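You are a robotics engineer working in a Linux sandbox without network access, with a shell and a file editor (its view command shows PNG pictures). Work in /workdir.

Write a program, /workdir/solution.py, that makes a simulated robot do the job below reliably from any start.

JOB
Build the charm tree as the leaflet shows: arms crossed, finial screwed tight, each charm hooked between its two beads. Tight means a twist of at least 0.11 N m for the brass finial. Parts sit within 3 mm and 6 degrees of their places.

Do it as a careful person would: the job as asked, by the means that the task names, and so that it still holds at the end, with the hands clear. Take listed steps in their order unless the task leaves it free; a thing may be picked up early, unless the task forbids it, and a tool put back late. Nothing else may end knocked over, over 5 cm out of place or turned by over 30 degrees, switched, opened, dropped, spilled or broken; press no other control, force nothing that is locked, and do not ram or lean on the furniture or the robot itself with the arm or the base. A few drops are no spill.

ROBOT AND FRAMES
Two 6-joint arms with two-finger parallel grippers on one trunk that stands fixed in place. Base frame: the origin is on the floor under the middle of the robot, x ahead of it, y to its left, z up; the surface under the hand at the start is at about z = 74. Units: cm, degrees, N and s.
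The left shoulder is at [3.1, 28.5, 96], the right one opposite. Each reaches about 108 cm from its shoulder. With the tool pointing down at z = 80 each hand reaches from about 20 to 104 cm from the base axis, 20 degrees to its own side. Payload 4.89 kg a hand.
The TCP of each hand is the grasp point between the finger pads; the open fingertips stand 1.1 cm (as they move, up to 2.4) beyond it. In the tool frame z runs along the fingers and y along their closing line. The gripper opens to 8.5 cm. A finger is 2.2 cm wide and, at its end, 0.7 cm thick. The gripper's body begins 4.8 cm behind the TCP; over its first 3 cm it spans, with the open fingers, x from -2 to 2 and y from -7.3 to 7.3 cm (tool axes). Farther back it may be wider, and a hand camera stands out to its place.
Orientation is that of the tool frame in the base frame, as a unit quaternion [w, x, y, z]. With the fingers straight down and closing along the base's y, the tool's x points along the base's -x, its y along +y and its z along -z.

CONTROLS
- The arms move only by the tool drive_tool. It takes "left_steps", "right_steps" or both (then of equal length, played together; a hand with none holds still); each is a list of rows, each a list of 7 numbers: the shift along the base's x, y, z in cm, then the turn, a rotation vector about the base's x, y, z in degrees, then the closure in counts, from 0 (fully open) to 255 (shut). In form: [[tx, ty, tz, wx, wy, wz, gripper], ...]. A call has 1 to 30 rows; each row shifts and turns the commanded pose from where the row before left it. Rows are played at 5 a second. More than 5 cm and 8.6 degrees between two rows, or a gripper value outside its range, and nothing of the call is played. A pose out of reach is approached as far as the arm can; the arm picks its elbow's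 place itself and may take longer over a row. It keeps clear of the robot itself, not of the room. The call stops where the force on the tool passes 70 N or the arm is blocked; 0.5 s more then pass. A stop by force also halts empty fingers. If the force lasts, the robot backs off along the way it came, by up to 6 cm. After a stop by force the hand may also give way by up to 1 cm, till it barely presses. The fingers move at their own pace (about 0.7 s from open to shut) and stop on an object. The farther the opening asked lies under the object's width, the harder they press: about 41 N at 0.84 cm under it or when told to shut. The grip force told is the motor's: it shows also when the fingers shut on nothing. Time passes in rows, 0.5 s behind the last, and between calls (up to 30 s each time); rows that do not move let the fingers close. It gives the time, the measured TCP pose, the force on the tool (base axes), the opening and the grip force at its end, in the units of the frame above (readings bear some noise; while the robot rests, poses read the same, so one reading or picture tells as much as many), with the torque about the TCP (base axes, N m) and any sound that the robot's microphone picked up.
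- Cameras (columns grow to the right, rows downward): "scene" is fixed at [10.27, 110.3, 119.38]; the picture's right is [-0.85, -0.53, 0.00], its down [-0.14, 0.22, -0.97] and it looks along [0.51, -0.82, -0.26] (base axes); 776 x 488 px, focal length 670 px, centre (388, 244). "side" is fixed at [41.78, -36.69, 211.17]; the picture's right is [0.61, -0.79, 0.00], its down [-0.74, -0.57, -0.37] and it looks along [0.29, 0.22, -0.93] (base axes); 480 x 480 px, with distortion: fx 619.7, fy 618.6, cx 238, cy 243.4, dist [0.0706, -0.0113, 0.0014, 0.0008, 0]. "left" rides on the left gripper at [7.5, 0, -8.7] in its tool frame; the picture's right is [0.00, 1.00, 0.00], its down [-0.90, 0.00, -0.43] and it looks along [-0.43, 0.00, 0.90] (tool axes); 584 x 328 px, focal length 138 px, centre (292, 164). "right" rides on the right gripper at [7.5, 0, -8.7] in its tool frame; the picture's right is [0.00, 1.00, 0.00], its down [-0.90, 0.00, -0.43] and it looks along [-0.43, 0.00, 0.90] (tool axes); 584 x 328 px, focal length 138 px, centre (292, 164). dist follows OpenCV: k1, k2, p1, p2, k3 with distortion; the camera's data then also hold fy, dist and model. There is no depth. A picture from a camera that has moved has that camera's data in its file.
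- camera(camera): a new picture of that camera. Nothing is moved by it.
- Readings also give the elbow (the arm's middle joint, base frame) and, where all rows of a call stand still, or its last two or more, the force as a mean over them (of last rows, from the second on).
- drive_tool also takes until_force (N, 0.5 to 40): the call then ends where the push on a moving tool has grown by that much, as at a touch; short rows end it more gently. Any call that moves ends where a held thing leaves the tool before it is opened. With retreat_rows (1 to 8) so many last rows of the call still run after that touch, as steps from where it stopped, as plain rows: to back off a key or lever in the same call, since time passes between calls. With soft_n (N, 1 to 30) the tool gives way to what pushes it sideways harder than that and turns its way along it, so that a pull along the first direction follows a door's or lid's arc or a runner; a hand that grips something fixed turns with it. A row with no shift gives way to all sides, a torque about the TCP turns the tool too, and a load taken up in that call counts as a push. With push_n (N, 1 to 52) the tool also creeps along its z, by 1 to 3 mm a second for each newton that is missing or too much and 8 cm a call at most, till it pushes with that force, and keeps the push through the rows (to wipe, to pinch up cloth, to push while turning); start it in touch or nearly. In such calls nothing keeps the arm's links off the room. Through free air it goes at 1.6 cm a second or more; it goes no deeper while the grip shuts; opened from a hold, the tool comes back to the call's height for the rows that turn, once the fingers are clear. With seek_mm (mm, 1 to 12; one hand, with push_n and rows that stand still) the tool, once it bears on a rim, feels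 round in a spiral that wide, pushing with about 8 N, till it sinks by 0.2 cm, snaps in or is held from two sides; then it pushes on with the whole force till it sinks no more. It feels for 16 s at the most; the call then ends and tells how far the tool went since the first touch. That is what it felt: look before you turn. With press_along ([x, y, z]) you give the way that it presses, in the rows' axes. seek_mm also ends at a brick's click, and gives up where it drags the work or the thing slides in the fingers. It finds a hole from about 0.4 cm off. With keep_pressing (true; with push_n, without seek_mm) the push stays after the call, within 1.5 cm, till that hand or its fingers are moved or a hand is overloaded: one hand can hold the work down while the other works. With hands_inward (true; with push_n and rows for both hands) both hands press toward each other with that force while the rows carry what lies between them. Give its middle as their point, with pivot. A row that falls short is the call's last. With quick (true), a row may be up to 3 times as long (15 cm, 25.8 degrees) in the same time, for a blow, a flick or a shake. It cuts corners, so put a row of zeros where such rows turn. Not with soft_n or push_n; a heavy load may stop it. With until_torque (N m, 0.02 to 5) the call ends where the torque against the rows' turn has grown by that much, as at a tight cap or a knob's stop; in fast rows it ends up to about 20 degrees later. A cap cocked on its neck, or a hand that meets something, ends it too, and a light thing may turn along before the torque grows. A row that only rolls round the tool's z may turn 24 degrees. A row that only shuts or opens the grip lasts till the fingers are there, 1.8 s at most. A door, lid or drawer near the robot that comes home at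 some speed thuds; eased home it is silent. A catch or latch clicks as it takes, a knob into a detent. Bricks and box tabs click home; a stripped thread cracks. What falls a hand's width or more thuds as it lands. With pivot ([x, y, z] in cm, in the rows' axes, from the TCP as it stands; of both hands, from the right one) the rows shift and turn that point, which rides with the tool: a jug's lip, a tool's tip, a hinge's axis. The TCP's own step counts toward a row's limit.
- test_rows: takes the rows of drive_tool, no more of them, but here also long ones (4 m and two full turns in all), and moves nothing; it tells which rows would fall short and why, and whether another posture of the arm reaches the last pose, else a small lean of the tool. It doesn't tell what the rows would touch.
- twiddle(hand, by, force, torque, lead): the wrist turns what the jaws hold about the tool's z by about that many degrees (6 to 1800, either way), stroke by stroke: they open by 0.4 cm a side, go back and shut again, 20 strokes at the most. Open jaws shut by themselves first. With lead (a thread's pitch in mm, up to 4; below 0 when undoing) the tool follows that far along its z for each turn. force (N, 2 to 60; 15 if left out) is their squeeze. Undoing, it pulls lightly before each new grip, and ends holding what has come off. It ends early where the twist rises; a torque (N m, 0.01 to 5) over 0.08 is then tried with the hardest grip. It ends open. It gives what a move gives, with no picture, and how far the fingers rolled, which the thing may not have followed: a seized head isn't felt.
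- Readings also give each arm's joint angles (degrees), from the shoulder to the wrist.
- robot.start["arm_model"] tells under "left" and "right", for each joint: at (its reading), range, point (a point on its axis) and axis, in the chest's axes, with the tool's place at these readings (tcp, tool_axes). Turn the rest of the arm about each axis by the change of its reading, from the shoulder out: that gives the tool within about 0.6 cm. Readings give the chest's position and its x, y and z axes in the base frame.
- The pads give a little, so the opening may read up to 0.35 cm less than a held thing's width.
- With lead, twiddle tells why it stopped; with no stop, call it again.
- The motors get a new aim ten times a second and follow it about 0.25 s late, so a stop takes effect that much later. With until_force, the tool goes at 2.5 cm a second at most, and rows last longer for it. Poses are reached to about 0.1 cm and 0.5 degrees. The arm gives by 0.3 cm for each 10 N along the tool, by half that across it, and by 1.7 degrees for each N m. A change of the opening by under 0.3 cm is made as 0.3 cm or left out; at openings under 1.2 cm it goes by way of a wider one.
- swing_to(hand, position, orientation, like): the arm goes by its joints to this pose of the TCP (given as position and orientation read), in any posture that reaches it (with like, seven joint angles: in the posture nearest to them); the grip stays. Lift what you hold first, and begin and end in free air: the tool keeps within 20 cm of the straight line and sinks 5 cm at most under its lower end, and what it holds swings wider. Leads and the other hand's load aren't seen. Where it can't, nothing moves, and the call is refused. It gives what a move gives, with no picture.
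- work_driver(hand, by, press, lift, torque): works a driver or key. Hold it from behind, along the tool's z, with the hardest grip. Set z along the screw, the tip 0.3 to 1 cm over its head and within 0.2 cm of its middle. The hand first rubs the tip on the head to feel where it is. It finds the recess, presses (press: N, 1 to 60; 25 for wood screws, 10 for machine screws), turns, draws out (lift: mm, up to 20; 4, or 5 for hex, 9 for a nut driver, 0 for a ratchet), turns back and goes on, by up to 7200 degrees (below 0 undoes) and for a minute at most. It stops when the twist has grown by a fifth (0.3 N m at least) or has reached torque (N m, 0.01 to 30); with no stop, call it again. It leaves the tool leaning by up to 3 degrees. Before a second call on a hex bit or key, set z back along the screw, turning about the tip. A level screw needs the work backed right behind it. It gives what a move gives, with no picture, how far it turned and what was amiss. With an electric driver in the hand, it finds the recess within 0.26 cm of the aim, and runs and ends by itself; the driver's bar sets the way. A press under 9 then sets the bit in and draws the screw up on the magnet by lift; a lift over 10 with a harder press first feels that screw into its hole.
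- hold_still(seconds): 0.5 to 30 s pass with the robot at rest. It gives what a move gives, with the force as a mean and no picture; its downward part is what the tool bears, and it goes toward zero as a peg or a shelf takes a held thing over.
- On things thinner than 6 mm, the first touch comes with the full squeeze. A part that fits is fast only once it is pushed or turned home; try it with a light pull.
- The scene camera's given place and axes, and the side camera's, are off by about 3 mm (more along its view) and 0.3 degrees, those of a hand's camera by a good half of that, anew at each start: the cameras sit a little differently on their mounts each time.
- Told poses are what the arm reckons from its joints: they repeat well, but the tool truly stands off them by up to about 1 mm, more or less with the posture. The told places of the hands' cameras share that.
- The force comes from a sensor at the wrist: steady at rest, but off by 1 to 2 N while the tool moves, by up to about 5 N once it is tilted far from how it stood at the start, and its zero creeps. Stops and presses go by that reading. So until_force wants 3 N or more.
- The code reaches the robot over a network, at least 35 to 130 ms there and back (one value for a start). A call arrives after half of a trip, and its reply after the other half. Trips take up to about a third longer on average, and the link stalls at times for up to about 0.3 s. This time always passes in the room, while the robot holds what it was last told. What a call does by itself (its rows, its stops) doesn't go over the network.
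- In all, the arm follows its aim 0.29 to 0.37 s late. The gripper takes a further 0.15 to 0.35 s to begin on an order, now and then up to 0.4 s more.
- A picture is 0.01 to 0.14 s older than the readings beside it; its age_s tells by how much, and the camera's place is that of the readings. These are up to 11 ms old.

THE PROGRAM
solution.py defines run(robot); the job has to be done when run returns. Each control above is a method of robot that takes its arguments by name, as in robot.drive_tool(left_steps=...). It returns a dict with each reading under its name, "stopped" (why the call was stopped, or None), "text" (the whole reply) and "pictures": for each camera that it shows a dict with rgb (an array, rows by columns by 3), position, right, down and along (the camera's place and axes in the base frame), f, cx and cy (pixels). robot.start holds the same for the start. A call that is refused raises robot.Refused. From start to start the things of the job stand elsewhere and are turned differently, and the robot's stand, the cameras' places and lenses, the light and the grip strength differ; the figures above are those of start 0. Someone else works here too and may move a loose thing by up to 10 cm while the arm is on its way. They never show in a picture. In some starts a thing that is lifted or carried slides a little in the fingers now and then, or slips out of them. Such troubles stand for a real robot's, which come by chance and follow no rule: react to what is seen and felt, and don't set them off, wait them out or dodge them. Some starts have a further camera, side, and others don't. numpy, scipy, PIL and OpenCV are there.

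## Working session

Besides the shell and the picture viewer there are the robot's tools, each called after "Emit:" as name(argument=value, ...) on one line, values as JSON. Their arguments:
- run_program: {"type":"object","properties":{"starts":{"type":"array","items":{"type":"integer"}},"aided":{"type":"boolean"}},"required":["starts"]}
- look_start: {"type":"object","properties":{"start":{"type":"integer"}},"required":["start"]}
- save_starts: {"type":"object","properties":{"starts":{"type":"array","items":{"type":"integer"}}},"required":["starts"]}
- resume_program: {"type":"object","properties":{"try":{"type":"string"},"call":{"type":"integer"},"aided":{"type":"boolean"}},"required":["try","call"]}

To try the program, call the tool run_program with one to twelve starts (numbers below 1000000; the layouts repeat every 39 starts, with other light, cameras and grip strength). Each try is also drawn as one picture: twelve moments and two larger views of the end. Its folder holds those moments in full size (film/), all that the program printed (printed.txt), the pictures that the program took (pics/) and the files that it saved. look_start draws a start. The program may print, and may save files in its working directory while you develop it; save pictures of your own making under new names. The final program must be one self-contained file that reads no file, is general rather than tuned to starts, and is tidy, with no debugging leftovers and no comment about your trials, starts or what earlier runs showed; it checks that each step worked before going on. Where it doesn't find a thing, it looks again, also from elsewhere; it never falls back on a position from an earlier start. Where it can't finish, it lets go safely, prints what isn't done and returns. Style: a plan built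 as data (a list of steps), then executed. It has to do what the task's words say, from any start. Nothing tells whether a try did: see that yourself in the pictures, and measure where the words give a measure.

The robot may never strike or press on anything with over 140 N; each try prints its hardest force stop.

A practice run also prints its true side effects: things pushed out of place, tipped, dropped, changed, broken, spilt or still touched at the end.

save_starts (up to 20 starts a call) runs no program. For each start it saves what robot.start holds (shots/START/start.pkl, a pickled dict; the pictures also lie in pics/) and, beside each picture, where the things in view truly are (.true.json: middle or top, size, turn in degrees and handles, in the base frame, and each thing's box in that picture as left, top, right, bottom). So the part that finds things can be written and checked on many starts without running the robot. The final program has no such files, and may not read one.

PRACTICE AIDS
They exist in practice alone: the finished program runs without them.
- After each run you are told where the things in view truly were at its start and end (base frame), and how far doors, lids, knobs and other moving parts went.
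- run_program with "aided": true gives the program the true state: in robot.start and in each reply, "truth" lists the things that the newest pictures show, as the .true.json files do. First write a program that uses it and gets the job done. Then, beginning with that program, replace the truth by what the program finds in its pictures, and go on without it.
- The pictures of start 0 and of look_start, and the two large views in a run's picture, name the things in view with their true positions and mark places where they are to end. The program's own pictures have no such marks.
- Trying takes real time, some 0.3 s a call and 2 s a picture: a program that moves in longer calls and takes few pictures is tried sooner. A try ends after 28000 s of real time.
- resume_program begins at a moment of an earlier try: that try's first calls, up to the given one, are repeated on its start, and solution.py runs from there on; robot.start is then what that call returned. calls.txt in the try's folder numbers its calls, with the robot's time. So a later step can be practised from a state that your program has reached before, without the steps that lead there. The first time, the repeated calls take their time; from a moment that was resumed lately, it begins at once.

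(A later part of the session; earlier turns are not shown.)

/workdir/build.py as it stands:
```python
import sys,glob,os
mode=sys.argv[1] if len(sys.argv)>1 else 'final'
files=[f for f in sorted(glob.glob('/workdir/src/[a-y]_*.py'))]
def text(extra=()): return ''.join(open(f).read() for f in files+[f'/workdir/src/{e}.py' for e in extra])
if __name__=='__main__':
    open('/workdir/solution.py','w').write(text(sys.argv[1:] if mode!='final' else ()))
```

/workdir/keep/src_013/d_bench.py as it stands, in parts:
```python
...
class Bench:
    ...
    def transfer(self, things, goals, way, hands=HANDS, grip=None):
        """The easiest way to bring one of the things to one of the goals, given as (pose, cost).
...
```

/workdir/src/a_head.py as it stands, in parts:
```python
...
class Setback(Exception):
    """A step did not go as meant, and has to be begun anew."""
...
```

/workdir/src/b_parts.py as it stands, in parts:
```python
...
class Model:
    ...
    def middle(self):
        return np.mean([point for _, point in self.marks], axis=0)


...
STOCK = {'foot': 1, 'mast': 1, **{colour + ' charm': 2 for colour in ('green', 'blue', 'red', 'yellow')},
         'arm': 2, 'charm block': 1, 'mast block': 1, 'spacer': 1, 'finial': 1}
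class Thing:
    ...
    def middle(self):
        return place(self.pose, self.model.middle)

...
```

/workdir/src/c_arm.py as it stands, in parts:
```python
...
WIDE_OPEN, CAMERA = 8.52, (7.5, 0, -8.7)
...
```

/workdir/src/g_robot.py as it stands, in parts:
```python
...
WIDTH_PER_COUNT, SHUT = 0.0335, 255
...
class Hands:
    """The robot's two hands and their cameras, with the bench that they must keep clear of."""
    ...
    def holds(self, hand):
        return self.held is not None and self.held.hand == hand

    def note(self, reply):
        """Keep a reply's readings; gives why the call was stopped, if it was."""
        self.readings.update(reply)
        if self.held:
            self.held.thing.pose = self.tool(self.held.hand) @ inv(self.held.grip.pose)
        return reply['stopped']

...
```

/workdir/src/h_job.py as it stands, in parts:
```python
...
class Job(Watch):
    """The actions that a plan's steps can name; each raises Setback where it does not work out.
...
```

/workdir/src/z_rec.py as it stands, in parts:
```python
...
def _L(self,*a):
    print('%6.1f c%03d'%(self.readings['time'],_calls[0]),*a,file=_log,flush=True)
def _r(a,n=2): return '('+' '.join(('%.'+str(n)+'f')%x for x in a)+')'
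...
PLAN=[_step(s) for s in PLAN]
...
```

```bash
cd /workdir && for s in 1 10 9 17; do echo "--- $s"; grep -E "FAILED|SETBACK|study|survey [0-9]|fitted False|real [0-9]+$" runs/015_start$s/log.txt | grep -v "== STEP" | cut -c1-220; grep -E "gauge" runs/015_start$s/log.txt | awk '{ if ($0 !~ /gauge \(-?0.00 -?0.00 -?0.00\)/) print }' | cut -c1-220; done; cat src/z_drop.py
```

```text
--- 1
  26.9 c016 survey 16 things; tree 0 [] []
 843.3 c320 survey 16 things; tree 14 [] []
real 774
 578.2 c191   gauge (-0.07 0.02 -0.23) turn 0.5 before yellow charm err (0.06 -0.01 0.37) yaw 0.5 lean 0.3/1 after yellow charm err (0.00 0.01 0.14) yaw 0.5 lean 0.4/1
 768.2 c281   gauge (-0.02 0.03 -0.45) turn 0.0 before blue charm err (0.01 -0.11 0.46) yaw -0.4 lean 0.5/2 after blue charm err (-0.01 -0.08 0.01) yaw -0.4 lean 0.5/2
--- 10
  55.2 c029 survey 16 things; tree 0 [] []
 869.3 c327 survey 16 things; tree 14 [] []
real 793
 136.8 c061   gauge (0.04 0.02 0.01) turn -0.5 before mast err (-0.21 0.25 0.00) yaw 0.2 lean 0.3/0 after mast err (-0.17 0.27 0.01) yaw 0.1 lean 0.8/0
 173.6 c083   gauge (-0.01 -0.04 0.01) turn -0.2 before arm err (-0.01 0.10 -0.01) yaw 0.3 lean 0.4/1 after arm err (-0.02 0.06 0.00) yaw 0.4 lean 0.5/1
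 714.2 c251   gauge (-0.07 -0.03 0.10) turn -0.6 before green charm err (-0.00 -0.07 -0.07) yaw 0.1 lean 0.2/0 after green charm err (-0.06 -0.10 0.03) yaw 0.1 lean 0.5/0
--- 9
  26.2 c016 survey 16 things; tree 0 [] []
 924.1 c335 survey 16 things; tree 14 [] []
real 876
 270.6 c127   gauge (-0.00 0.07 0.04) turn -0.1 before arm err (-0.12 0.01 0.02) yaw -0.1 lean 0.3/0 after arm err (-0.12 0.08 0.06) yaw -0.2 lean 0.3/0
 311.0 c146   gauge (-0.01 0.01 -0.17) turn 0.0 before finial err (0.08 0.04 0.07) yaw 0.0 lean 0.1/0 after finial err (0.07 0.04 -0.10) yaw 0.0 lean 0.1/0
 568.1 c180   gauge (-0.02 -0.02 -0.31) turn -0.2 before yellow charm err (0.13 0.03 0.26) yaw 0.4 lean 0.5/2 after yellow charm err (0.12 0.01 -0.05) yaw 0.4 lean 0.5/2
 619.0 c200   gauge (0.06 0.12 -0.16) turn 1.2 before yellow charm err (-0.09 -0.08 0.34) yaw -0.6 lean 0.1/2 after yellow charm err (-0.03 0.02 0.18) yaw -0.6 lean 1.3/2
--- 17
  26.3 c016 survey 16 things; tree 0 [] []
 847.8 c315 survey 16 things; tree 14 [] []
real 799
 262.1 c125   gauge (0.00 0.01 0.12) turn 0.0 before finial err (0.05 0.02 0.05) yaw 0.0 lean 0.4/0 after finial err (0.05 0.02 0.17) yaw 0.0 lean 0.4/0


def close_lookouts(self, point, count=3):
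    obstacles = np.vstack([self.bench.balls(), (*point, 3.0)])
    options = []
    for hand, yaw, tilt, back in product(HANDS, range(0, 360, 30), (-25, 0, 25, 50), (6, 10, 15)):
        pose = shift(*point) @ turn(z=yaw) @ turn(y=-tilt) @ DOWN @ shift(z=-back)
        sight = place(pose, (7.5, 0, -8.7)) - point
        sight /= norm(sight)
        cost = strain(hand, [pose], WIDE_OPEN, obstacles, self.bench.edge) + back / 5
        cost += 5 * (apart(chain(point + 3 * sight, point + 14 * sight, 1.0), self.bench.balls()) < 0) + 3 * (sight[2] < 0.55)
        if cost < np.inf:
            options.append((cost, hand, pose, sight))
    chosen = []
    while options and len(chosen) < count:
        chosen.append(min(options, key=lambda o: o[0] + sum(0.5 * (o[1] != c[1]) + max(0, 50 - angle(o[3], c[3])) / 8 for c in chosen)))
    return [(hand, pose) for _, hand, pose, _ in chosen]


def run(robot):
    robot = _Robot(robot)
    job = Job(robot, PLAN); job.survey()
    rng = np.random.default_rng(int(abs(job.bench.all('foot')[0].pose[0, 3]) * 100))
    foot = job.bench.all('foot')[0]
    for kind in ['spacer', 'finial', 'arm', 'mast'] + [c + ' charm' for c in CHARMS] * 2:
        try:
            z = {'mast': 79, 'arm': 99, 'spacer': 99, 'finial': 99}.get(kind, 93)
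            x, y = rng.uniform(job.bench.edge + 10, job.bench.edge + 18), rng.uniform(-8, 20)
            goals = [(shift(x + dx, y + dy, z + 4) @ turn(z=yaw), 0) for yaw in (45, 135, 225, 315) for dx, dy in ((0, 0), (0, 10), (0, -10))]
            job.take(job.bench.loose(kind), goals, SETTING)
            hand, thing = job.held.hand, job.held.thing
            goal = job.aim(goals, SETTING) @ job.held.grip
            job.park(other(hand))
            way = np.vstack(job.way_to(hand, goal))
            k = int(len(way) * max(0, rng.uniform(-0.25, 1)))
            poses = [job.tool(hand)]
            for pose in way[:k + 1:2]: poses += line(poses[-1], pose, 4.5, 8.4)
            job.play(hand, poses[1:], pause=0)
            _L(job, 'DROP', kind, _r(thing.pose[:3, 3], 1))
            job.open(hand, thing.model.width + 1.0); job.bench.things.remove(thing)
            job.slide(hand, job.tool(hand) @ shift(z=-3)); job.note(robot.hold_still(seconds=3))
            job.look(hand)
        except (Setback, TypeError, ValueError) as e:
            _L(job, 'FAILED', kind, e)
            if job.held: job.bench.things.remove(job.held.thing); job.open(job.held.hand)
    seen = {}
    for look in LOOKOUTS + FURTHER_LOOKOUTS:
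        job.look_around([look])
    truth = robot.camera(camera='scene').get('truth') or []
    _pk.dump(truth, open('truth.pkl', 'wb'))
    for t in truth:
        _L(job, 'TRUE', t['name'], t['centre'], t['yaw'], t.get('tilt'))
    for t in truth:
        if t['name'] in _KINDS and 'charm' in t['name'] and 'block' not in t['name'] and t.get('tilt', 0) < 20 and t['centre'][2] > 74:
            job.bench.things.append(Thing(_KINDS[t['name']], shift(*t['centre']) @ shift(z=4.5)))
    for t in truth:
        if t['name'] in _KINDS and t.get('tilt', 0) > 20 and t['centre'][2] > 74:
            for hand, pose in close_lookouts(job, np.array(t['centre'])):
                try:
                    job.go(hand, pose); job.open(hand); _L(job, 'CLOSE', t['name'], t['centre']); job.look(hand)
                except Setback as e:
                    pass
    for hand in HANDS: job.park(hand)
```

```bash
cd /workdir && cat > src/z_fault.py <<'EOF'


# dev only: open the fingers part-way through some carries, so that the recovery is exercised
_F = dict(rng=None, armed=None, plan=None, count=Counter())
_FAULT_KINDS = ['foot', 'mast', 'arm', 'spacer', 'finial', 'yellow charm', 'red charm', 'green charm', 'blue charm']
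_FAULT_N = 3
_take0 = Job.take
def _take(self, transfer):
    if _F['rng'] is None:
        _F['rng'] = rng = np.random.default_rng(int(self.robot.start['pictures']['left']['rgb'].astype(np.int64).sum()) % 2 ** 31)
        kinds = rng.choice(_FAULT_KINDS, _FAULT_N, replace=False)
        _F['plan'] = {(str(k), int(rng.integers(STOCK[str(k)]))): ('lift' if rng.random() < 0.2 else 'travel', rng.uniform(0.1, 1)) for k in kinds}
        _L(self, 'FAULT PLAN', _F['plan'])
    kind = transfer.thing.kind
    _F['armed'] = _F['plan'].pop((kind, _F['count'][kind]), None)
    _F['count'][kind] += 1
    return _take0(self, transfer)
Job.take = _take
_play0 = Hands.play
def _play(self, hand, poses, pause=1, **guard):
    if _F['armed'] and self.holds(hand) and len(poses) > 1:
        where = 'travel' if _sys._getframe(1).f_code.co_name == 'travel_to' else 'lift' if _sys._getframe(2).f_code.co_name == 'take' else None
        if where == _F['armed'][0]:
            k = max(1, int(len(poses) * _F['armed'][1])); _F['armed'] = None
            _play0(self, hand, poses[:k], pause=0)
            _L(self, 'DROP', self.held.thing.kind, where, k, len(poses), _r(self.held.thing.middle(), 1))
            count = int((WIDE_OPEN - self.held.grip.width - 1.2) / WIDTH_PER_COUNT)
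            self.robot.drive_tool(**{hand + '_steps': [[0.0] * 6 + [count]] * 8})
            self.note(self.robot.drive_tool(**{hand + '_steps': [[0.0] * 6 + [SHUT]] * 5}))
            raise Setback(f'the {self.held.thing.kind} has slipped out')
    return _play0(self, hand, poses, pause, **guard)
Hands.play = _play
EOF
python3 build.py z_rec z_fault && python3 -c "import solution" && rm -f log.txt; echo ok
```

```text
ok
```

Emit:
run_program(starts=[16,18,19,35,36,37], aided=true)

```text
start 16: the program ran to its end; ended at 887 s after 380 calls; force stops 0; side effects: none; picture: runs/016_start16/film.png
truly, at the start (base frame, cm): round black foot middle [69.8, -1.1, 75.8], turned 99.0 degrees; red mast middle [85.5, 18.6, 85.8], turned -82.0 degrees; beaded arm middle [65.2, 26.1, 74.7], turned -97.0 degrees; beaded arm middle [74.7, 28.1, 74.7], turned -84.0 degrees; red spacer middle [93.2, 38.7, 76.0], turned -175.0 degrees; yellow pouch charm middle [79.6, -19.0, 79.9], turned -87.0 degrees; yellow pouch charm middle [73.1, -27.4, 79.9], turned -87.0 degrees; red ball charm middle [65.6, -19.9, 79.9], turned -87.0 degrees; red ball charm middle [86.6, -18.6, 79.9], turned -87.0 degrees; green pouch charm middle [80.0, -27.0, 79.9], turned -87.0 degrees; green pouch charm middle [72.6, -19.5, 79.9], turned -87.0 degrees; blue ball charm middle [66.1, -27.9, 79.9], turned -87.0 degrees; blue ball charm middle [87.0, -26.6, 79.9], turned -87.0 degrees; brass finial middle [81.3, 31.0, 75.7], turned -35.0 degrees; charm block middle [76.3, -23.2, 75.5], turned -87.0 degrees; mast block middle [85.5, 18.6, 75.3], turned -82.0 degrees
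truly, at the end (base frame, cm): round black foot middle [67.9, 0.0, 75.8], turned 91.0 degrees; red mast middle [67.9, 0.0, 86.8], turned -88.0 degrees; beaded arm middle [78.5, -10.2, 76.3], turned -132.0 degrees; beaded arm middle [67.9, 0.0, 90.8], turned -174.0 degrees; red spacer middle [67.9, 0.0, 93.5], turned 154.0 degrees; yellow pouch charm middle [79.6, -19.1, 79.9], turned -87.0 degrees; yellow pouch charm middle [73.1, -27.5, 79.9], turned -87.0 degrees; red ball charm middle [65.6, -19.9, 79.9], turned -87.0 degrees; red ball charm middle [86.6, -18.6, 79.9], turned -87.0 degrees; green pouch charm middle [80.0, -27.0, 79.9], turned -87.0 degrees; green pouch charm middle [73.0, -19.9, 79.9], turned -87.0 degrees; blue ball charm middle [66.1, -27.9, 79.9], turned -87.0 degrees; blue ball charm middle [87.0, -26.6, 79.9], turned -87.0 degrees; brass finial middle [81.3, 31.0, 75.7], turned -35.0 degrees
spacer: the spacer has slipped out
upper arm: the arm has slipped out
upper arm: no arm is seen that can be brought to its place
upper arm: no arm is seen that can be brought to its place
upper arm: no arm is seen that can be brought to its place
upper arm: no arm is seen that can be brought to its place
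upper arm: no arm is seen that can be brought to its place
Not done: upper arm, finial, finial tight, first yellow charm, second yellow charm, first red charm, second red charm, first green charm, second green charm, first blue charm, second blue charm, inspection

start 18: the program ran to its end; ended at 1186 s after 449 calls; force stops 0; side effects: none; picture: runs/016_start18/film.png
truly, at the start (base frame, cm): round black foot middle [70.3, 7.6, 75.8], turned -175.0 degrees; red mast middle [97.6, 18.1, 85.8], turned -111.0 degrees; beaded arm middle [67.6, 36.8, 74.7], turned -96.0 degrees; beaded arm middle [75.2, 32.7, 74.7], turned -94.0 degrees; red spacer middle [89.9, 33.7, 76.0], turned 6.0 degrees; yellow pouch charm middle [82.4, -5.8, 79.9], turned -94.0 degrees; yellow pouch charm middle [74.9, -13.3, 79.9], turned -94.0 degrees; red ball charm middle [68.4, -4.9, 79.9], turned -94.0 degrees; red ball charm middle [89.4, -6.2, 79.9], turned -94.0 degrees; green pouch charm middle [81.9, -13.7, 79.9], turned -94.0 degrees; green pouch charm middle [75.4, -5.3, 79.9], turned -94.0 degrees; blue ball charm middle [67.9, -12.9, 79.9], turned -94.0 degrees; blue ball charm middle [88.8, -14.2, 79.9], turned -94.0 degrees; brass finial middle [96.9, 41.4, 75.7], turned -73.0 degrees; charm block middle [78.6, -9.5, 75.5], turned -94.0 degrees
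truly, at the end (base frame, cm): round black foot middle [67.9, 13.4, 75.8], turned -135.0 degrees; red mast middle [67.9, 13.5, 86.8], turned -136.0 degrees; beaded arm middle [67.9, 13.4, 96.2], turned -46.0 degrees; beaded arm middle [67.9, 13.4, 90.8], turned -136.0 degrees; red spacer middle [67.9, 13.5, 93.5], turned 96.0 degrees; yellow pouch charm middle [71.9, 17.4, 85.9], turned 134.0 degrees; yellow pouch charm middle [64.0, 9.4, 85.9], turned -47.0 degrees; red ball charm middle [76.0, 21.4, 85.9], turned 134.0 degrees; red ball charm middle [59.6, 5.8, 85.9], turned 134.0 degrees; green pouch charm middle [71.8, 9.5, 91.3], turned 44.0 degrees; green pouch charm middle [63.9, 17.4, 91.3], turned 44.0 degrees; blue ball charm middle [75.5, 5.3, 91.3], turned -138.0 degrees; blue ball charm middle [60.3, 21.7, 91.3], turned 44.0 degrees; brass finial middle [67.9, 13.5, 98.6], turned 0.0 degrees
mast: the mast has slipped out
spacer: the spacer has slipped out
second blue charm: the blue charm has slipped out
The charm tree is built.

start 19: the program ran to its end; ended at 1198 s after 487 calls; force stops 0; side effects: none; picture: runs/016_start19/film.png
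truly, at the start (base frame, cm): round black foot middle [72.6, 9.8, 75.8], turned 84.0 degrees; red mast middle [99.5, 24.0, 85.8], turned -112.0 degrees; beaded arm middle [80.4, 32.8, 74.7], turned -91.0 degrees; beaded arm middle [74.5, 36.8, 74.7], turned -91.0 degrees; red spacer middle [101.8, 39.8, 76.0], turned -1.0 degrees; yellow pouch charm middle [81.1, -7.1, 79.9], turned -97.0 degrees; yellow pouch charm middle [73.2, -14.2, 79.9], turned -97.0 degrees; red ball charm middle [67.2, -5.3, 79.9], turned -97.0 degrees; red ball charm middle [88.1, -8.0, 79.9], turned -97.0 degrees; green pouch charm middle [80.1, -15.1, 79.9], turned -97.0 degrees; green pouch charm middle [74.2, -6.2, 79.9], turned -97.0 degrees; blue ball charm middle [66.2, -13.3, 79.9], turned -97.0 degrees; blue ball charm middle [87.1, -16.0, 79.9], turned -97.0 degrees; brass finial middle [90.0, 31.4, 75.7], turned -68.0 degrees; charm block middle [77.1, -10.7, 75.5], turned -97.0 degrees; mast block middle [99.5, 24.0, 75.3], turned -112.0 degrees
truly, at the end (base frame, cm): round black foot middle [68.0, 13.5, 75.8], turned 45.0 degrees; red mast middle [68.0, 13.5, 86.8], turned -135.0 degrees; beaded arm middle [68.0, 13.5, 90.8], turned -135.0 degrees; beaded arm middle [68.0, 13.5, 96.2], turned -45.0 degrees; red spacer middle [68.0, 13.5, 93.5], turned -58.0 degrees; yellow pouch charm middle [71.9, 17.7, 85.9], turned 136.0 degrees; yellow pouch charm middle [63.9, 9.6, 85.9], turned -45.0 degrees; red ball charm middle [75.8, 21.7, 85.9], turned 133.0 degrees; red ball charm middle [60.0, 5.7, 85.9], turned 135.0 degrees; green pouch charm middle [72.2, 9.6, 91.3], turned 46.0 degrees; green pouch charm middle [64.3, 17.5, 91.3], turned 45.0 degrees; blue ball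 charm middle [76.0, 5.7, 91.3], turned 44.0 degrees; blue ball charm middle [60.3, 21.6, 91.3], turned 45.0 degrees; brass finial middle [68.0, 13.5, 98.6], turned -132.0 degrees
mast: the mast has slipped out
spacer: the spacer has slipped out
finial: the finial has slipped out
first red charm: the red charm has slipped out
The charm tree is built.

start 35: the program ran to its end; ended at 1607 s after 653 calls; force stops 0; side effects: none; picture: runs/016_start35/film.png
truly, at the start (base frame, cm): round black foot middle [80.8, 5.5, 75.8], turned -83.0 degrees; red mast middle [95.5, 21.0, 85.8], turned -56.0 degrees; beaded arm middle [66.3, 20.0, 74.7], turned -91.0 degrees; beaded arm middle [72.1, 30.9, 74.7], turned -94.0 degrees; red spacer middle [83.7, 29.4, 76.0], turned 93.0 degrees; yellow pouch charm middle [80.4, -13.8, 79.9], turned -61.0 degrees; yellow pouch charm middle [78.1, -24.2, 79.9], turned -61.0 degrees; red ball charm middle [68.1, -20.6, 79.9], turned -61.0 degrees; red ball charm middle [86.5, -10.4, 79.9], turned -61.0 degrees; green pouch charm middle [84.3, -20.8, 79.9], turned -61.0 degrees; green pouch charm middle [74.2, -17.2, 79.9], turned -61.0 degrees; blue ball charm middle [72.0, -27.6, 79.9], turned -61.0 degrees; blue ball charm middle [90.4, -17.4, 79.9], turned -61.0 degrees; brass finial middle [82.8, 24.3, 75.7], turned 116.0 degrees; charm block middle [79.2, -19.0, 75.5], turned -61.0 degrees
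truly, at the end (base frame, cm): round black foot middle [68.0, -4.5, 75.8], turned -90.0 degrees; red mast middle [68.0, -4.5, 86.8], turned -90.0 degrees; beaded arm middle [68.0, -4.5, 90.8], turned 180.0 degrees; beaded arm middle [68.0, -4.4, 96.2], turned -90.0 degrees; red spacer middle [67.9, -4.5, 93.5], turned 4.0 degrees; yellow pouch charm middle [62.3, -4.6, 85.9], turned -90.0 degrees; yellow pouch charm middle [73.6, -4.4, 85.9], turned 92.0 degrees; red ball charm middle [56.5, -4.3, 85.9], turned 91.0 degrees; red ball charm middle [79.4, -4.6, 85.9], turned -85.0 degrees; green pouch charm middle [68.2, 1.2, 91.3], turned 0.0 degrees; green pouch charm middle [76.7, -26.6, 78.1], turned 115.0 degrees; blue ball charm middle [72.0, -27.6, 79.9], turned -61.0 degrees; blue ball charm middle [90.4, -17.4, 79.9], turned -61.0 degrees; brass finial middle [68.0, -4.5, 98.6], turned 49.0 degrees
first yellow charm: the yellow charm has slipped out
first yellow charm: the yellow charm is not where it should be
first red charm: the red charm has slipped out
second green charm: the green charm has slipped out
second green charm: no green charm is seen that can be brought to its place
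second green charm: no green charm is seen that can be brought to its place
second green charm: no green charm is seen that can be brought to its place
second green charm: no green charm is seen that can be brought to its place
second green charm: no green charm is seen that can be brought to its place
Not done: second green charm, first blue charm, second blue charm, inspection

start 36: the program ran to its end; ended at 1346 s after 561 calls; force stops 0; side effects: none; picture: runs/016_start36/film.png
truly, at the start (base frame, cm): round black foot middle [77.9, -4.9, 75.8], turned 127.0 degrees; red mast middle [93.8, 19.4, 85.8], turned -79.0 degrees; beaded arm middle [64.1, 15.7, 74.7], turned -92.0 degrees; beaded arm middle [79.9, 27.1, 74.7], turned -95.0 degrees; red spacer middle [91.7, 40.6, 76.0], turned 95.0 degrees; yellow pouch charm middle [84.1, -23.2, 79.9], turned -100.0 degrees; yellow pouch charm middle [75.8, -29.8, 79.9], turned -100.0 degrees; red ball charm middle [70.3, -20.7, 79.9], turned -100.0 degrees; red ball charm middle [91.0, -24.4, 79.9], turned -100.0 degrees; green pouch charm middle [82.7, -31.1, 79.9], turned -100.0 degrees; green pouch charm middle [77.2, -21.9, 79.9], turned -100.0 degrees; blue ball charm middle [68.9, -28.6, 79.9], turned -100.0 degrees; blue ball charm middle [89.6, -32.3, 79.9], turned -100.0 degrees; brass finial middle [88.4, 28.1, 75.7], turned -128.0 degrees; charm block middle [79.9, -26.5, 75.5], turned -100.0 degrees; mast block middle [93.8, 19.4, 75.3], turned -79.0 degrees
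truly, at the end (base frame, cm): round black foot middle [72.5, -6.0, 75.8], turned 135.0 degrees; red mast middle [72.5, -6.0, 86.8], turned -134.0 degrees; beaded arm middle [72.5, -6.0, 90.8], turned -44.0 degrees; beaded arm middle [72.5, -6.0, 96.2], turned -134.0 degrees; red spacer middle [72.5, -6.0, 93.5], turned 65.0 degrees; yellow pouch charm middle [68.3, -2.1, 85.9], turned -134.0 degrees; yellow pouch charm middle [76.4, -10.0, 85.9], turned -134.0 degrees; red ball charm middle [64.4, 1.9, 85.9], turned -134.0 degrees; red ball charm middle [80.5, -13.8, 85.9], turned -133.0 degrees; green pouch charm middle [68.6, -9.9, 91.3], turned 135.0 degrees; green pouch charm middle [76.2, -1.9, 91.3], turned 138.0 degrees; blue ball charm middle [64.6, -14.1, 91.3], turned 137.0 degrees; blue ball charm middle [80.3, 1.9, 91.3], turned -44.0 degrees; brass finial middle [72.5, -6.0, 98.6], turned -163.0 degrees
mast: the mast has slipped out
second red charm: the red charm has slipped out
second red charm: the red charm has slipped out
first green charm: the green charm has slipped out
The charm tree is built.

start 37: the program ran to its end; ended at 512 s after 208 calls; force stops 0; side effects: none; picture: runs/016_start37/film.png
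truly, at the start (base frame, cm): round black foot middle [80.6, 2.1, 75.8], turned -122.0 degrees; red mast middle [86.2, 19.4, 85.8], turned -82.0 degrees; beaded arm middle [63.9, 25.1, 74.7], turned -90.0 degrees; beaded arm middle [74.6, 32.5, 74.7], turned -79.0 degrees; red spacer middle [69.6, 16.2, 76.0], turned 88.0 degrees; yellow pouch charm middle [84.1, -16.3, 79.9], turned -94.0 degrees; yellow pouch charm middle [76.7, -23.8, 79.9], turned -94.0 degrees; red ball charm middle [70.2, -15.4, 79.9], turned -94.0 degrees; red ball charm middle [91.1, -16.7, 79.9], turned -94.0 degrees; green pouch charm middle [83.6, -24.2, 79.9], turned -94.0 degrees; green pouch charm middle [77.2, -15.8, 79.9], turned -94.0 degrees; blue ball charm middle [69.7, -23.4, 79.9], turned -94.0 degrees; blue ball charm middle [90.6, -24.7, 79.9], turned -94.0 degrees; brass finial middle [97.7, 22.0, 75.7], turned -74.0 degrees; charm block middle [80.4, -20.0, 75.5], turned -94.0 degrees; mast block middle [86.2, 19.4, 75.3], turned -82.0 degrees
truly, at the end (base frame, cm): round black foot middle [73.9, 4.5, 75.8], turned -136.0 degrees; red mast middle [76.3, 6.6, 86.7], turned -128.0 degrees; beaded arm middle [63.9, 25.1, 74.7], turned -90.0 degrees; beaded arm middle [74.6, 32.5, 74.7], turned -79.0 degrees; red spacer middle [69.6, 16.2, 76.0], turned 88.0 degrees; yellow pouch charm middle [84.1, -16.3, 79.9], turned -94.0 degrees; yellow pouch charm middle [76.7, -23.8, 79.9], turned -94.0 degrees; red ball charm middle [70.2, -15.4, 79.9], turned -94.0 degrees; red ball charm middle [91.1, -16.7, 79.9], turned -94.0 degrees; green pouch charm middle [83.6, -24.2, 79.9], turned -94.0 degrees; green pouch charm middle [77.2, -15.8, 79.9], turned -94.0 degrees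; blue ball charm middle [69.7, -23.4, 79.9], turned -94.0 degrees; blue ball charm middle [90.6, -24.7, 79.9], turned -94.0 degrees; brass finial middle [97.7, 22.0, 75.7], turned -74.0 degrees
mast: the mast has slipped out
mast: the mast is not where it should be
mast: the mast is not where it should be
mast: the mast is not where it should be
mast: the mast is not where it should be
mast: the mast is not where it should be
Not done: mast, lower arm, spacer, upper arm, finial, finial tight, first yellow charm, second yellow charm, first red charm, second red charm, first green charm, second green charm, first blue charm, second blue charm, inspection
```

```bash
cd /workdir && for s in 16 35 37; do echo "--- $s"; awk '/DROP/{n++} {print}' runs/016_start$s/log.txt | grep -E "DROP|FAILED|SETBACK|study|survey [0-9]|fitted False|choose|set down|== STEP" | cut -c1-200 | tail -32; done
```

```text
--- 16
 673.9 c301 look v111 right study-new (78.8 -10.7 80.7) tilt 0
 683.0 c304 look v112 right study-new (78.8 -10.6 80.6) tilt 0
 689.2 c306 look v113 right study-new (71.1 -10.8 81.2) tilt 50
 689.2 c306   study True loose (78.8 -10.7 74.7) (78.5 -10.2 76.4) arm err (0.03 -0.00 0.12) yaw -0.1 lean 40.2/143 match 0.61
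 689.2 c306 survey 16 things; tree 4 [] ['arm']
 689.2 c306 == STEP upper arm real 639
 689.2 c306   choose ['arm'] {} None 0.0s
 689.2 c306   choose ['arm'] {'rescue': True} None 0.0s
 689.2 c306 !! FAILED upper arm no arm is seen that can be brought to its place
 726.2 c323 look v120 right study-new (78.5 -10.2 82.4) tilt 0
 735.0 c326 look v121 right study-new (78.5 -10.3 82.4) tilt 0
 749.9 c330 look v122 right study-new (82.2 -12.3 85.5) tilt 25
 749.9 c330   study True loose (78.5 -10.2 76.4) (78.5 -10.2 76.3) arm err (0.02 -0.01 0.04) yaw -0.1 lean 46.5/143 match 0.64
 749.9 c330 survey 16 things; tree 4 [] ['arm']
 749.9 c330 == STEP upper arm real 683
 749.9 c330   choose ['arm'] {} None 0.0s
 749.9 c330   choose ['arm'] {'rescue': True} None 0.0s
 749.9 c330 !! FAILED upper arm no arm is seen that can be brought to its place
 789.4 c347 look v129 right study-new (78.5 -10.2 82.4) tilt 0
 798.8 c350 look v130 right study-new (78.4 -10.2 82.4) tilt 0
 813.7 c354 look v131 right study-new (82.3 -12.4 85.4) tilt 25
 813.7 c354   study True loose (78.5 -10.2 76.3) (78.5 -10.2 76.3) arm err (0.01 -0.02 0.03) yaw -0.1 lean 43.0/143 match 0.65
 813.7 c354 survey 16 things; tree 4 [] ['arm']
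 813.7 c354 == STEP upper arm real 741
 813.7 c354   choose ['arm'] {} None 0.0s
 813.7 c354   choose ['arm'] {'rescue': True} None 0.0s
 813.7 c354 !! FAILED upper arm no arm is seen that can be brought to its place
 853.4 c371 look v138 right study-new (78.5 -10.3 82.3) tilt 0
 862.8 c374 look v139 right study-new (78.5 -10.2 82.4) tilt 0
 877.6 c378 look v140 right study-new (82.2 -12.3 85.4) tilt 25
 877.6 c378   study True loose (78.5 -10.2 76.3) (78.5 -10.2 76.3) arm err (0.01 -0.03 0.04) yaw -0.1 lean 39.8/143 match 0.63
 877.6 c378 survey 16 things; tree 4 [] ['arm']
--- 35
1311.3 c530 look v177 left study-new (72.0 -26.0 87.7) tilt 25
1323.7 c534 look v178 right study-new (76.2 -30.2 87.7) tilt 25
1334.2 c537 look v179 right study-new (76.2 -26.0 88.6) tilt 0
1334.2 c537   study True loose (76.2 -26.0 78.6) (76.2 -26.0 78.6) green charm err (0.00 -0.04 -0.05) yaw -2.6 lean 124.0/124 match 0.54
1334.2 c537 survey 16 things; tree 11 [] ['green charm']
1334.2 c537 == STEP second green charm real 1279
1334.2 c537   choose ['green charm'] {} None 0.0s
1334.2 c537   choose ['green charm'] {'rescue': True} None 0.0s
1334.2 c537 !! FAILED second green charm no green charm is seen that can be brought to its place
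1398.5 c568 look v192 left study-new (72.0 -26.0 87.7) tilt 25
1411.0 c572 look v193 right study-new (76.2 -30.2 87.7) tilt 25
1421.3 c575 look v194 right study-new (76.2 -26.0 88.6) tilt 0
1421.3 c575   study True loose (76.2 -26.0 78.6) (76.2 -26.0 78.6) green charm err (0.02 -0.05 -0.06) yaw 0.2 lean 124.0/124 match 0.53
1421.3 c575 survey 16 things; tree 11 [] ['green charm']
1421.3 c575 == STEP second green charm real 1355
1421.3 c575   choose ['green charm'] {} None 0.0s
1421.3 c575   choose ['green charm'] {'rescue': True} None 0.0s
1421.3 c575 !! FAILED second green charm no green charm is seen that can be brought to its place
1487.2 c606 look v207 left study-new (71.9 -26.0 87.7) tilt 25
1499.7 c610 look v208 right study-new (76.2 -30.2 87.7) tilt 25
1510.0 c613 look v209 right study-new (76.2 -26.1 88.6) tilt 0
1510.0 c613   study True loose (76.2 -26.0 78.6) (76.2 -26.0 78.6) green charm err (0.00 -0.04 -0.07) yaw -0.5 lean 123.8/124 match 0.52
1510.0 c613 survey 16 things; tree 11 [] ['green charm']
1510.0 c613 == STEP second green charm real 1433
1510.0 c613   choose ['green charm'] {} None 0.0s
1510.0 c613   choose ['green charm'] {'rescue': True} None 0.0s
1510.0 c613 !! FAILED second green charm no green charm is seen that can be brought to its place
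1575.8 c644 look v222 left study-new (71.9 -25.9 87.7) tilt 25
1588.5 c648 look v223 right study-new (76.2 -30.3 87.6) tilt 25
1598.8 c651 look v224 right study-new (76.1 -26.0 88.7) tilt 0
1598.8 c651   study True loose (76.2 -26.0 78.6) (76.2 -26.0 78.6) green charm err (0.01 -0.06 -0.05) yaw -0.8 lean 124.0/124 match 0.54
1598.8 c651 survey 16 things; tree 11 [] ['green charm']
--- 37
 319.6 c129   study True loose (76.4 6.6 86.5) (76.2 6.5 86.5) mast err (-0.11 -0.08 0.04) yaw -30.5 lean 0.4/0 match 0.52
 319.6 c129 survey 16 things; tree 1 [] []
 319.6 c129 == STEP mast real 325
 319.6 c129   choose ['mast'] {} right cost 1.6 lean 0 tilt 50 0.2s
 333.4 c133 SETBACK in locate the mast is not where it should be
 333.4 c133 SETBACK in take the mast is not where it should be
 333.4 c133 !! FAILED mast the mast is not where it should be
 366.1 c150 look v053 left study-new (74.0 5.2 91.9) tilt 25
 371.4 c152 look v054 left study-new (75.0 8.7 91.9) tilt 25
 376.1 c154 look v055 left study-new (78.4 7.8 92.0) tilt 25
 376.1 c154   study True loose (76.2 6.5 86.5) (76.3 6.5 86.5) mast err (-0.03 -0.11 0.04) yaw -34.0 lean 0.7/0 match 0.60
 376.1 c154 survey 16 things; tree 1 [] []
 376.1 c154 == STEP mast real 366
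 376.1 c154   choose ['mast'] {} right cost 1.6 lean 1 tilt 50 0.2s
 390.6 c158 SETBACK in locate the mast is not where it should be
 390.6 c158 SETBACK in take the mast is not where it should be
 390.6 c158 !! FAILED mast the mast is not where it should be
 430.4 c176 look v063 right study-new (75.0 4.3 92.0) tilt 25
 435.8 c178 look v064 right study-new (74.1 7.7 92.0) tilt 25
 444.3 c181 look v065 right study-new (78.5 2.4 90.3) tilt 50
 444.3 c181   study True loose (76.3 6.5 86.5) (76.4 6.6 86.4) mast err (0.07 0.02 -0.07) yaw -37.9 lean 0.5/0 match 0.37
 444.3 c181 survey 16 things; tree 1 [] []
 444.3 c181 == STEP mast real 411
 444.3 c181   choose ['mast'] {} right cost 1.6 lean 0 tilt 50 0.2s
 454.3 c184 SETBACK in locate the mast is not where it should be
 454.3 c184 SETBACK in take the mast is not where it should be
 454.3 c184 !! FAILED mast the mast is not where it should be
 489.9 c201 look v073 left study-new (78.6 8.0 91.9) tilt 25
 495.0 c203 look v074 left study-new (75.1 8.8 91.8) tilt 25
 503.5 c206 look v075 left study-new (76.4 4.1 91.8) tilt 25
 503.5 c206   study True loose (76.4 6.6 86.4) (76.2 6.5 86.5) mast err (-0.13 -0.07 0.04) yaw -31.0 lean 0.3/0 match 0.53
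 503.5 c206 survey 16 things; tree 1 [] []
```

View /workdir/runs/016_start16/film.png

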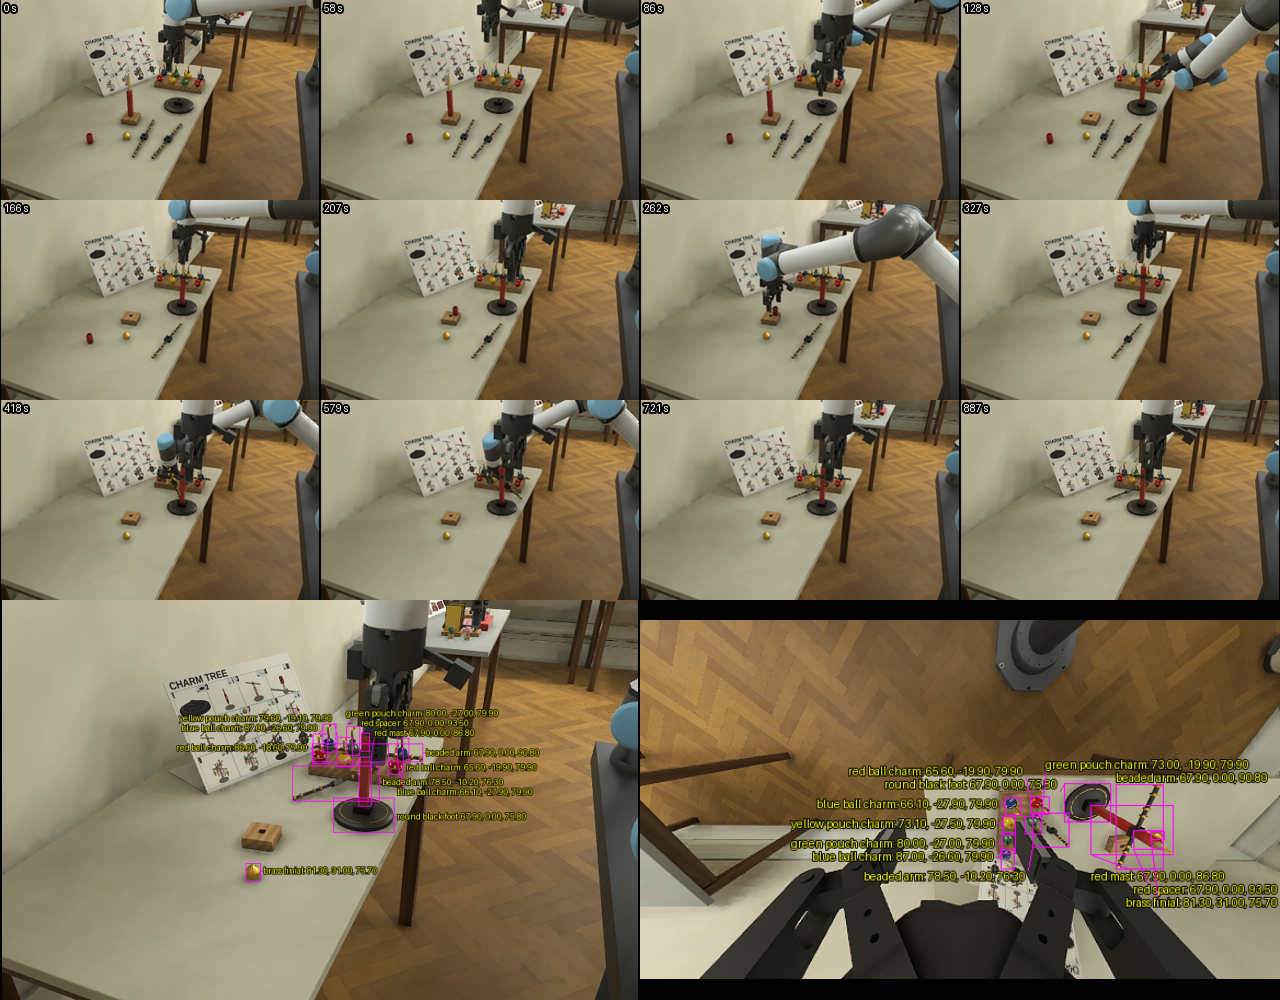

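```bash
cd /workdir && tail -8 runs/016_start16/log.txt | cut -c1-200; echo; tail -5 runs/016_start35/log.txt | cut -c1-200; echo; grep -n -A14 "DROP" runs/016_start37/log.txt | cut -c1-200 | head -50; cat t_state.py; cat t_ov.py; cat t_cover.py
```

```text
 837.6 c366 look v136 left look_around-survey (91.0 11.9 108.1) tilt 20
 840.1 c368 look v137 left look_around-survey (71.9 6.0 109.9) tilt 0
 853.4 c371 look v138 right study-new (78.5 -10.3 82.3) tilt 0
 862.8 c374 look v139 right study-new (78.5 -10.2 82.4) tilt 0
 877.6 c378 look v140 right study-new (82.2 -12.3 85.4) tilt 25
 877.6 c378   study True loose (78.5 -10.2 76.3) (78.5 -10.2 76.3) arm err (0.01 -0.03 0.04) yaw -0.1 lean 39.8/143 match 0.63
 877.6 c378 survey 16 things; tree 4 [] ['arm']
real 799

1588.5 c648 look v223 right study-new (76.2 -30.3 87.6) tilt 25
1598.8 c651 look v224 right study-new (76.1 -26.0 88.7) tilt 0
1598.8 c651   study True loose (76.2 -26.0 78.6) (76.2 -26.0 78.6) green charm err (0.01 -0.06 -0.05) yaw -0.8 lean 124.0/124 match 0.54
1598.8 c651 survey 16 things; tree 11 [] ['green charm']
real 1519

42: 115.5 c046 DROP mast travel 8 10 (76.3 6.4 92.2)
43- 120.8 c048 SETBACK in travel_to the mast has slipped out
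44- 120.8 c048 !! FAILED mast the mast has slipped out
45- 123.3 c050   stop: stopped in row 3 (left hand): FORCE | [] ('(-0.5 2.7 2.0)', '(76.11 6.60 81.27)', 1.0)
46- 140.4 c057 look v017 right look_around-survey (71.0 -24.1 110.0) tilt 0
47- 143.2 c059 look v018 right look_around-survey (91.0 -15.9 108.0) tilt 15
48- 152.7 c063 look v019 left look_around-survey (71.0 32.0 110.0) tilt 0
49- 155.3 c065 look v020 left look_around-survey (93.0 34.1 108.0) tilt 20
50- 157.9 c067 look v021 left look_around-survey (91.0 11.9 108.0) tilt 20
51- 160.5 c069 look v022 left look_around-survey (72.0 6.0 110.0) tilt 0
52- 168.3 c071 look v023 left study-new (75.0 8.6 97.6) tilt 25
53- 173.6 c073 look v024 left study-new (74.2 5.1 97.7) tilt 25
54- 183.1 c076 look v025 left study-new (78.5 7.7 97.6) tilt 25
55- 183.1 c076   study True loose (76.3 6.4 92.2) (76.3 6.5 86.5) mast err (-0.01 -0.13 -0.00) yaw -31.8 lean 0.8/0 match 0.53
56- 183.1 c076 survey 16 things; tree 1 [] []
import pickle
from dev import *
class FakeRobot:
    start={}
def job_at(f,other_tool=None):
    r=pickle.load(open(f,'rb'))
    j=Job(FakeRobot(),PLAN); things=[]
    for k,p,s in r['things']:
        t=Thing(k,p); t.seat=s; things.append(t)
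    j.bench=Bench(things,r['edge']); j.site=r['site']; j.results={k:things[i] for k,i in r['results'].items()}; j.lenses=r['lenses']
    if r['held']:
        h=list(r['held'])+[None,None]; j.held=Hold(h[0],things[h[1]],Grip(h[2],h[3] if np.isscalar(h[3]) else r['width']),h[4])
    set_tool(j,r['hand'],r['tool'],r['width']); set_tool(j,other(r['hand']),PARKED[other(r['hand'])],8.5)
    v=View(r['picture'],r['tool'],r['width'])
    if r['hand'] in j.lenses: v.correct(*j.lenses[r['hand']])
    return j,v,r
def set_tool(j,h,T,w):
    j.readings[h+'_position']=T[:3,3]; j.readings[h+'_orientation']=Rotation.from_matrix(T[:3,:3]).as_quat(scalar_first=True); j.readings[h+'_grip_width']=w
import sys
from t_state import *
ims=[]
for f in sys.argv[2:]:
    j,v,r=job_at(f); k=int(sys.argv[1])
    ims.append(overlay(v,j.bench.things,k,None if k<3 else (146,0,438,300)))
n=2 if len(ims)>1 else 1
if len(ims)%n: ims.append(ims[0]*0)
cv2.imwrite('v/a.png',np.vstack([np.hstack(ims[i:i+n]) for i in range(0,len(ims),n)])[...,::-1])
# can a part that lies at a random place near its way be brought to the tree?
from t_state import *
import glob,time,sys
np.set_printoptions(precision=1,suppress=True,linewidth=200)
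rng=np.random.default_rng(int(sys.argv[1])); T0=time.time(); res={}; WHY=['']
def plan(j,step,thing,depth=0):
    goals=goals_for(step,j.frame(step.on))
    if next(j.bench.transfers([thing],goals,step.way),None): return depth
    if depth==3: WHY[0]+=' loops'; return None
    tr=next(j.bench.transfers([thing],j.bench.stopovers(thing,j.site,goals,step.way),SETTING,True),None)
    if not tr:
        G=[*thing.model.grips,*thing.rescues()]; goals=j.bench.resting_places(thing,j.site)
        ok=[(h,g) for h in HANDS for g in G if j.bench.taking(h,thing,g)<np.inf]
        reach=sum(not np.isnan(ARMS[h].joints(way_in(gripping(thing,g)))).any() for h in HANDS for g in G)
        bare=sum(Bench([thing],j.bench.edge).taking(h,thing,g)<np.inf for h in HANDS for g in G)
        WHY[0]+=f' depth {depth} reach {reach} bare {bare} takes {len(ok)} goals {len(goals)}'
        return None
    thing.pose=tr.goal; thing.settle(np.inf); WHY[0]+=' ->%.0f,%.0f lean %.0f'%(*thing.middle()[:2],lean(thing.pose))
    return plan(j,step,thing,depth+1)
for d in rng.permutation(sorted(glob.glob('runs/013_start*[0-9]'))):
    seen=set()
    for f in sorted(glob.glob(d+'/v[0-9]*.pkl')):
        r=pickle.load(open(f,'rb'))
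        if not r['tag'].startswith('build_in') or not r['held'] or time.time()-T0>480: continue
        j,v,r=job_at(f); step=j.undone()[0]; thing=j.held.thing; j.held=None
        if step.name in seen or (len(sys.argv)>2 and sys.argv[2] not in step.kind) or ('charm' in step.kind and rng.random()<.6): continue
        seen.add(step.name); site=j.frame('foot')
        src=next(t for t in job_at(f[:-7]+'%03d.pkl'%(int(f[-7:-4])-1))[0].bench.things if t.kind==thing.kind and t.seat is None).pose[:2,3]
        for rest in [thing.model.rests[-1]]+([thing.model.rests[1]] if 'charm' in step.kind else []):
            while 1:
                p=src+(site[:2,3]-src)*rng.random()+rng.normal(0,5,2)
                thing.pose=shift(*p,TABLE)@turn(z=rng.uniform(0,360))@rest.pose@turn(z=rng.uniform(0,360) if thing.kind not in('mast','arm') else 0)
                if apart(thing.balls(),j.bench.balls([thing]))>.5 and thing.balls()[:,0].min()>j.bench.edge: break
            thing.settle(.35)
            room=apart(thing.balls(),j.bench.balls([thing])); where=thing.middle(); ln=lean(thing.pose); hd=heading(thing.pose@turn(y=-90))
            WHY[0]=''; t0=time.time(); n=plan(j,step,thing)
            WHY[0]+=' %.0fs'%(time.time()-t0); key=thing.kind.split()[-1]+(' lying' if ln>10 else ' upright'); res.setdefault(key,[]).append(n); res.setdefault('time',[]).append(int(time.time()-t0)//5*5)
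            if n is None: print(f[5:],step.name,where,'lean %.0f axis %.0f room %.1f from tree %.1f'%(ln,hd,room,norm(where[:2]-site[:2,3])),WHY[0],flush=True)
for k,a in res.items(): print(k,Counter(a))
```

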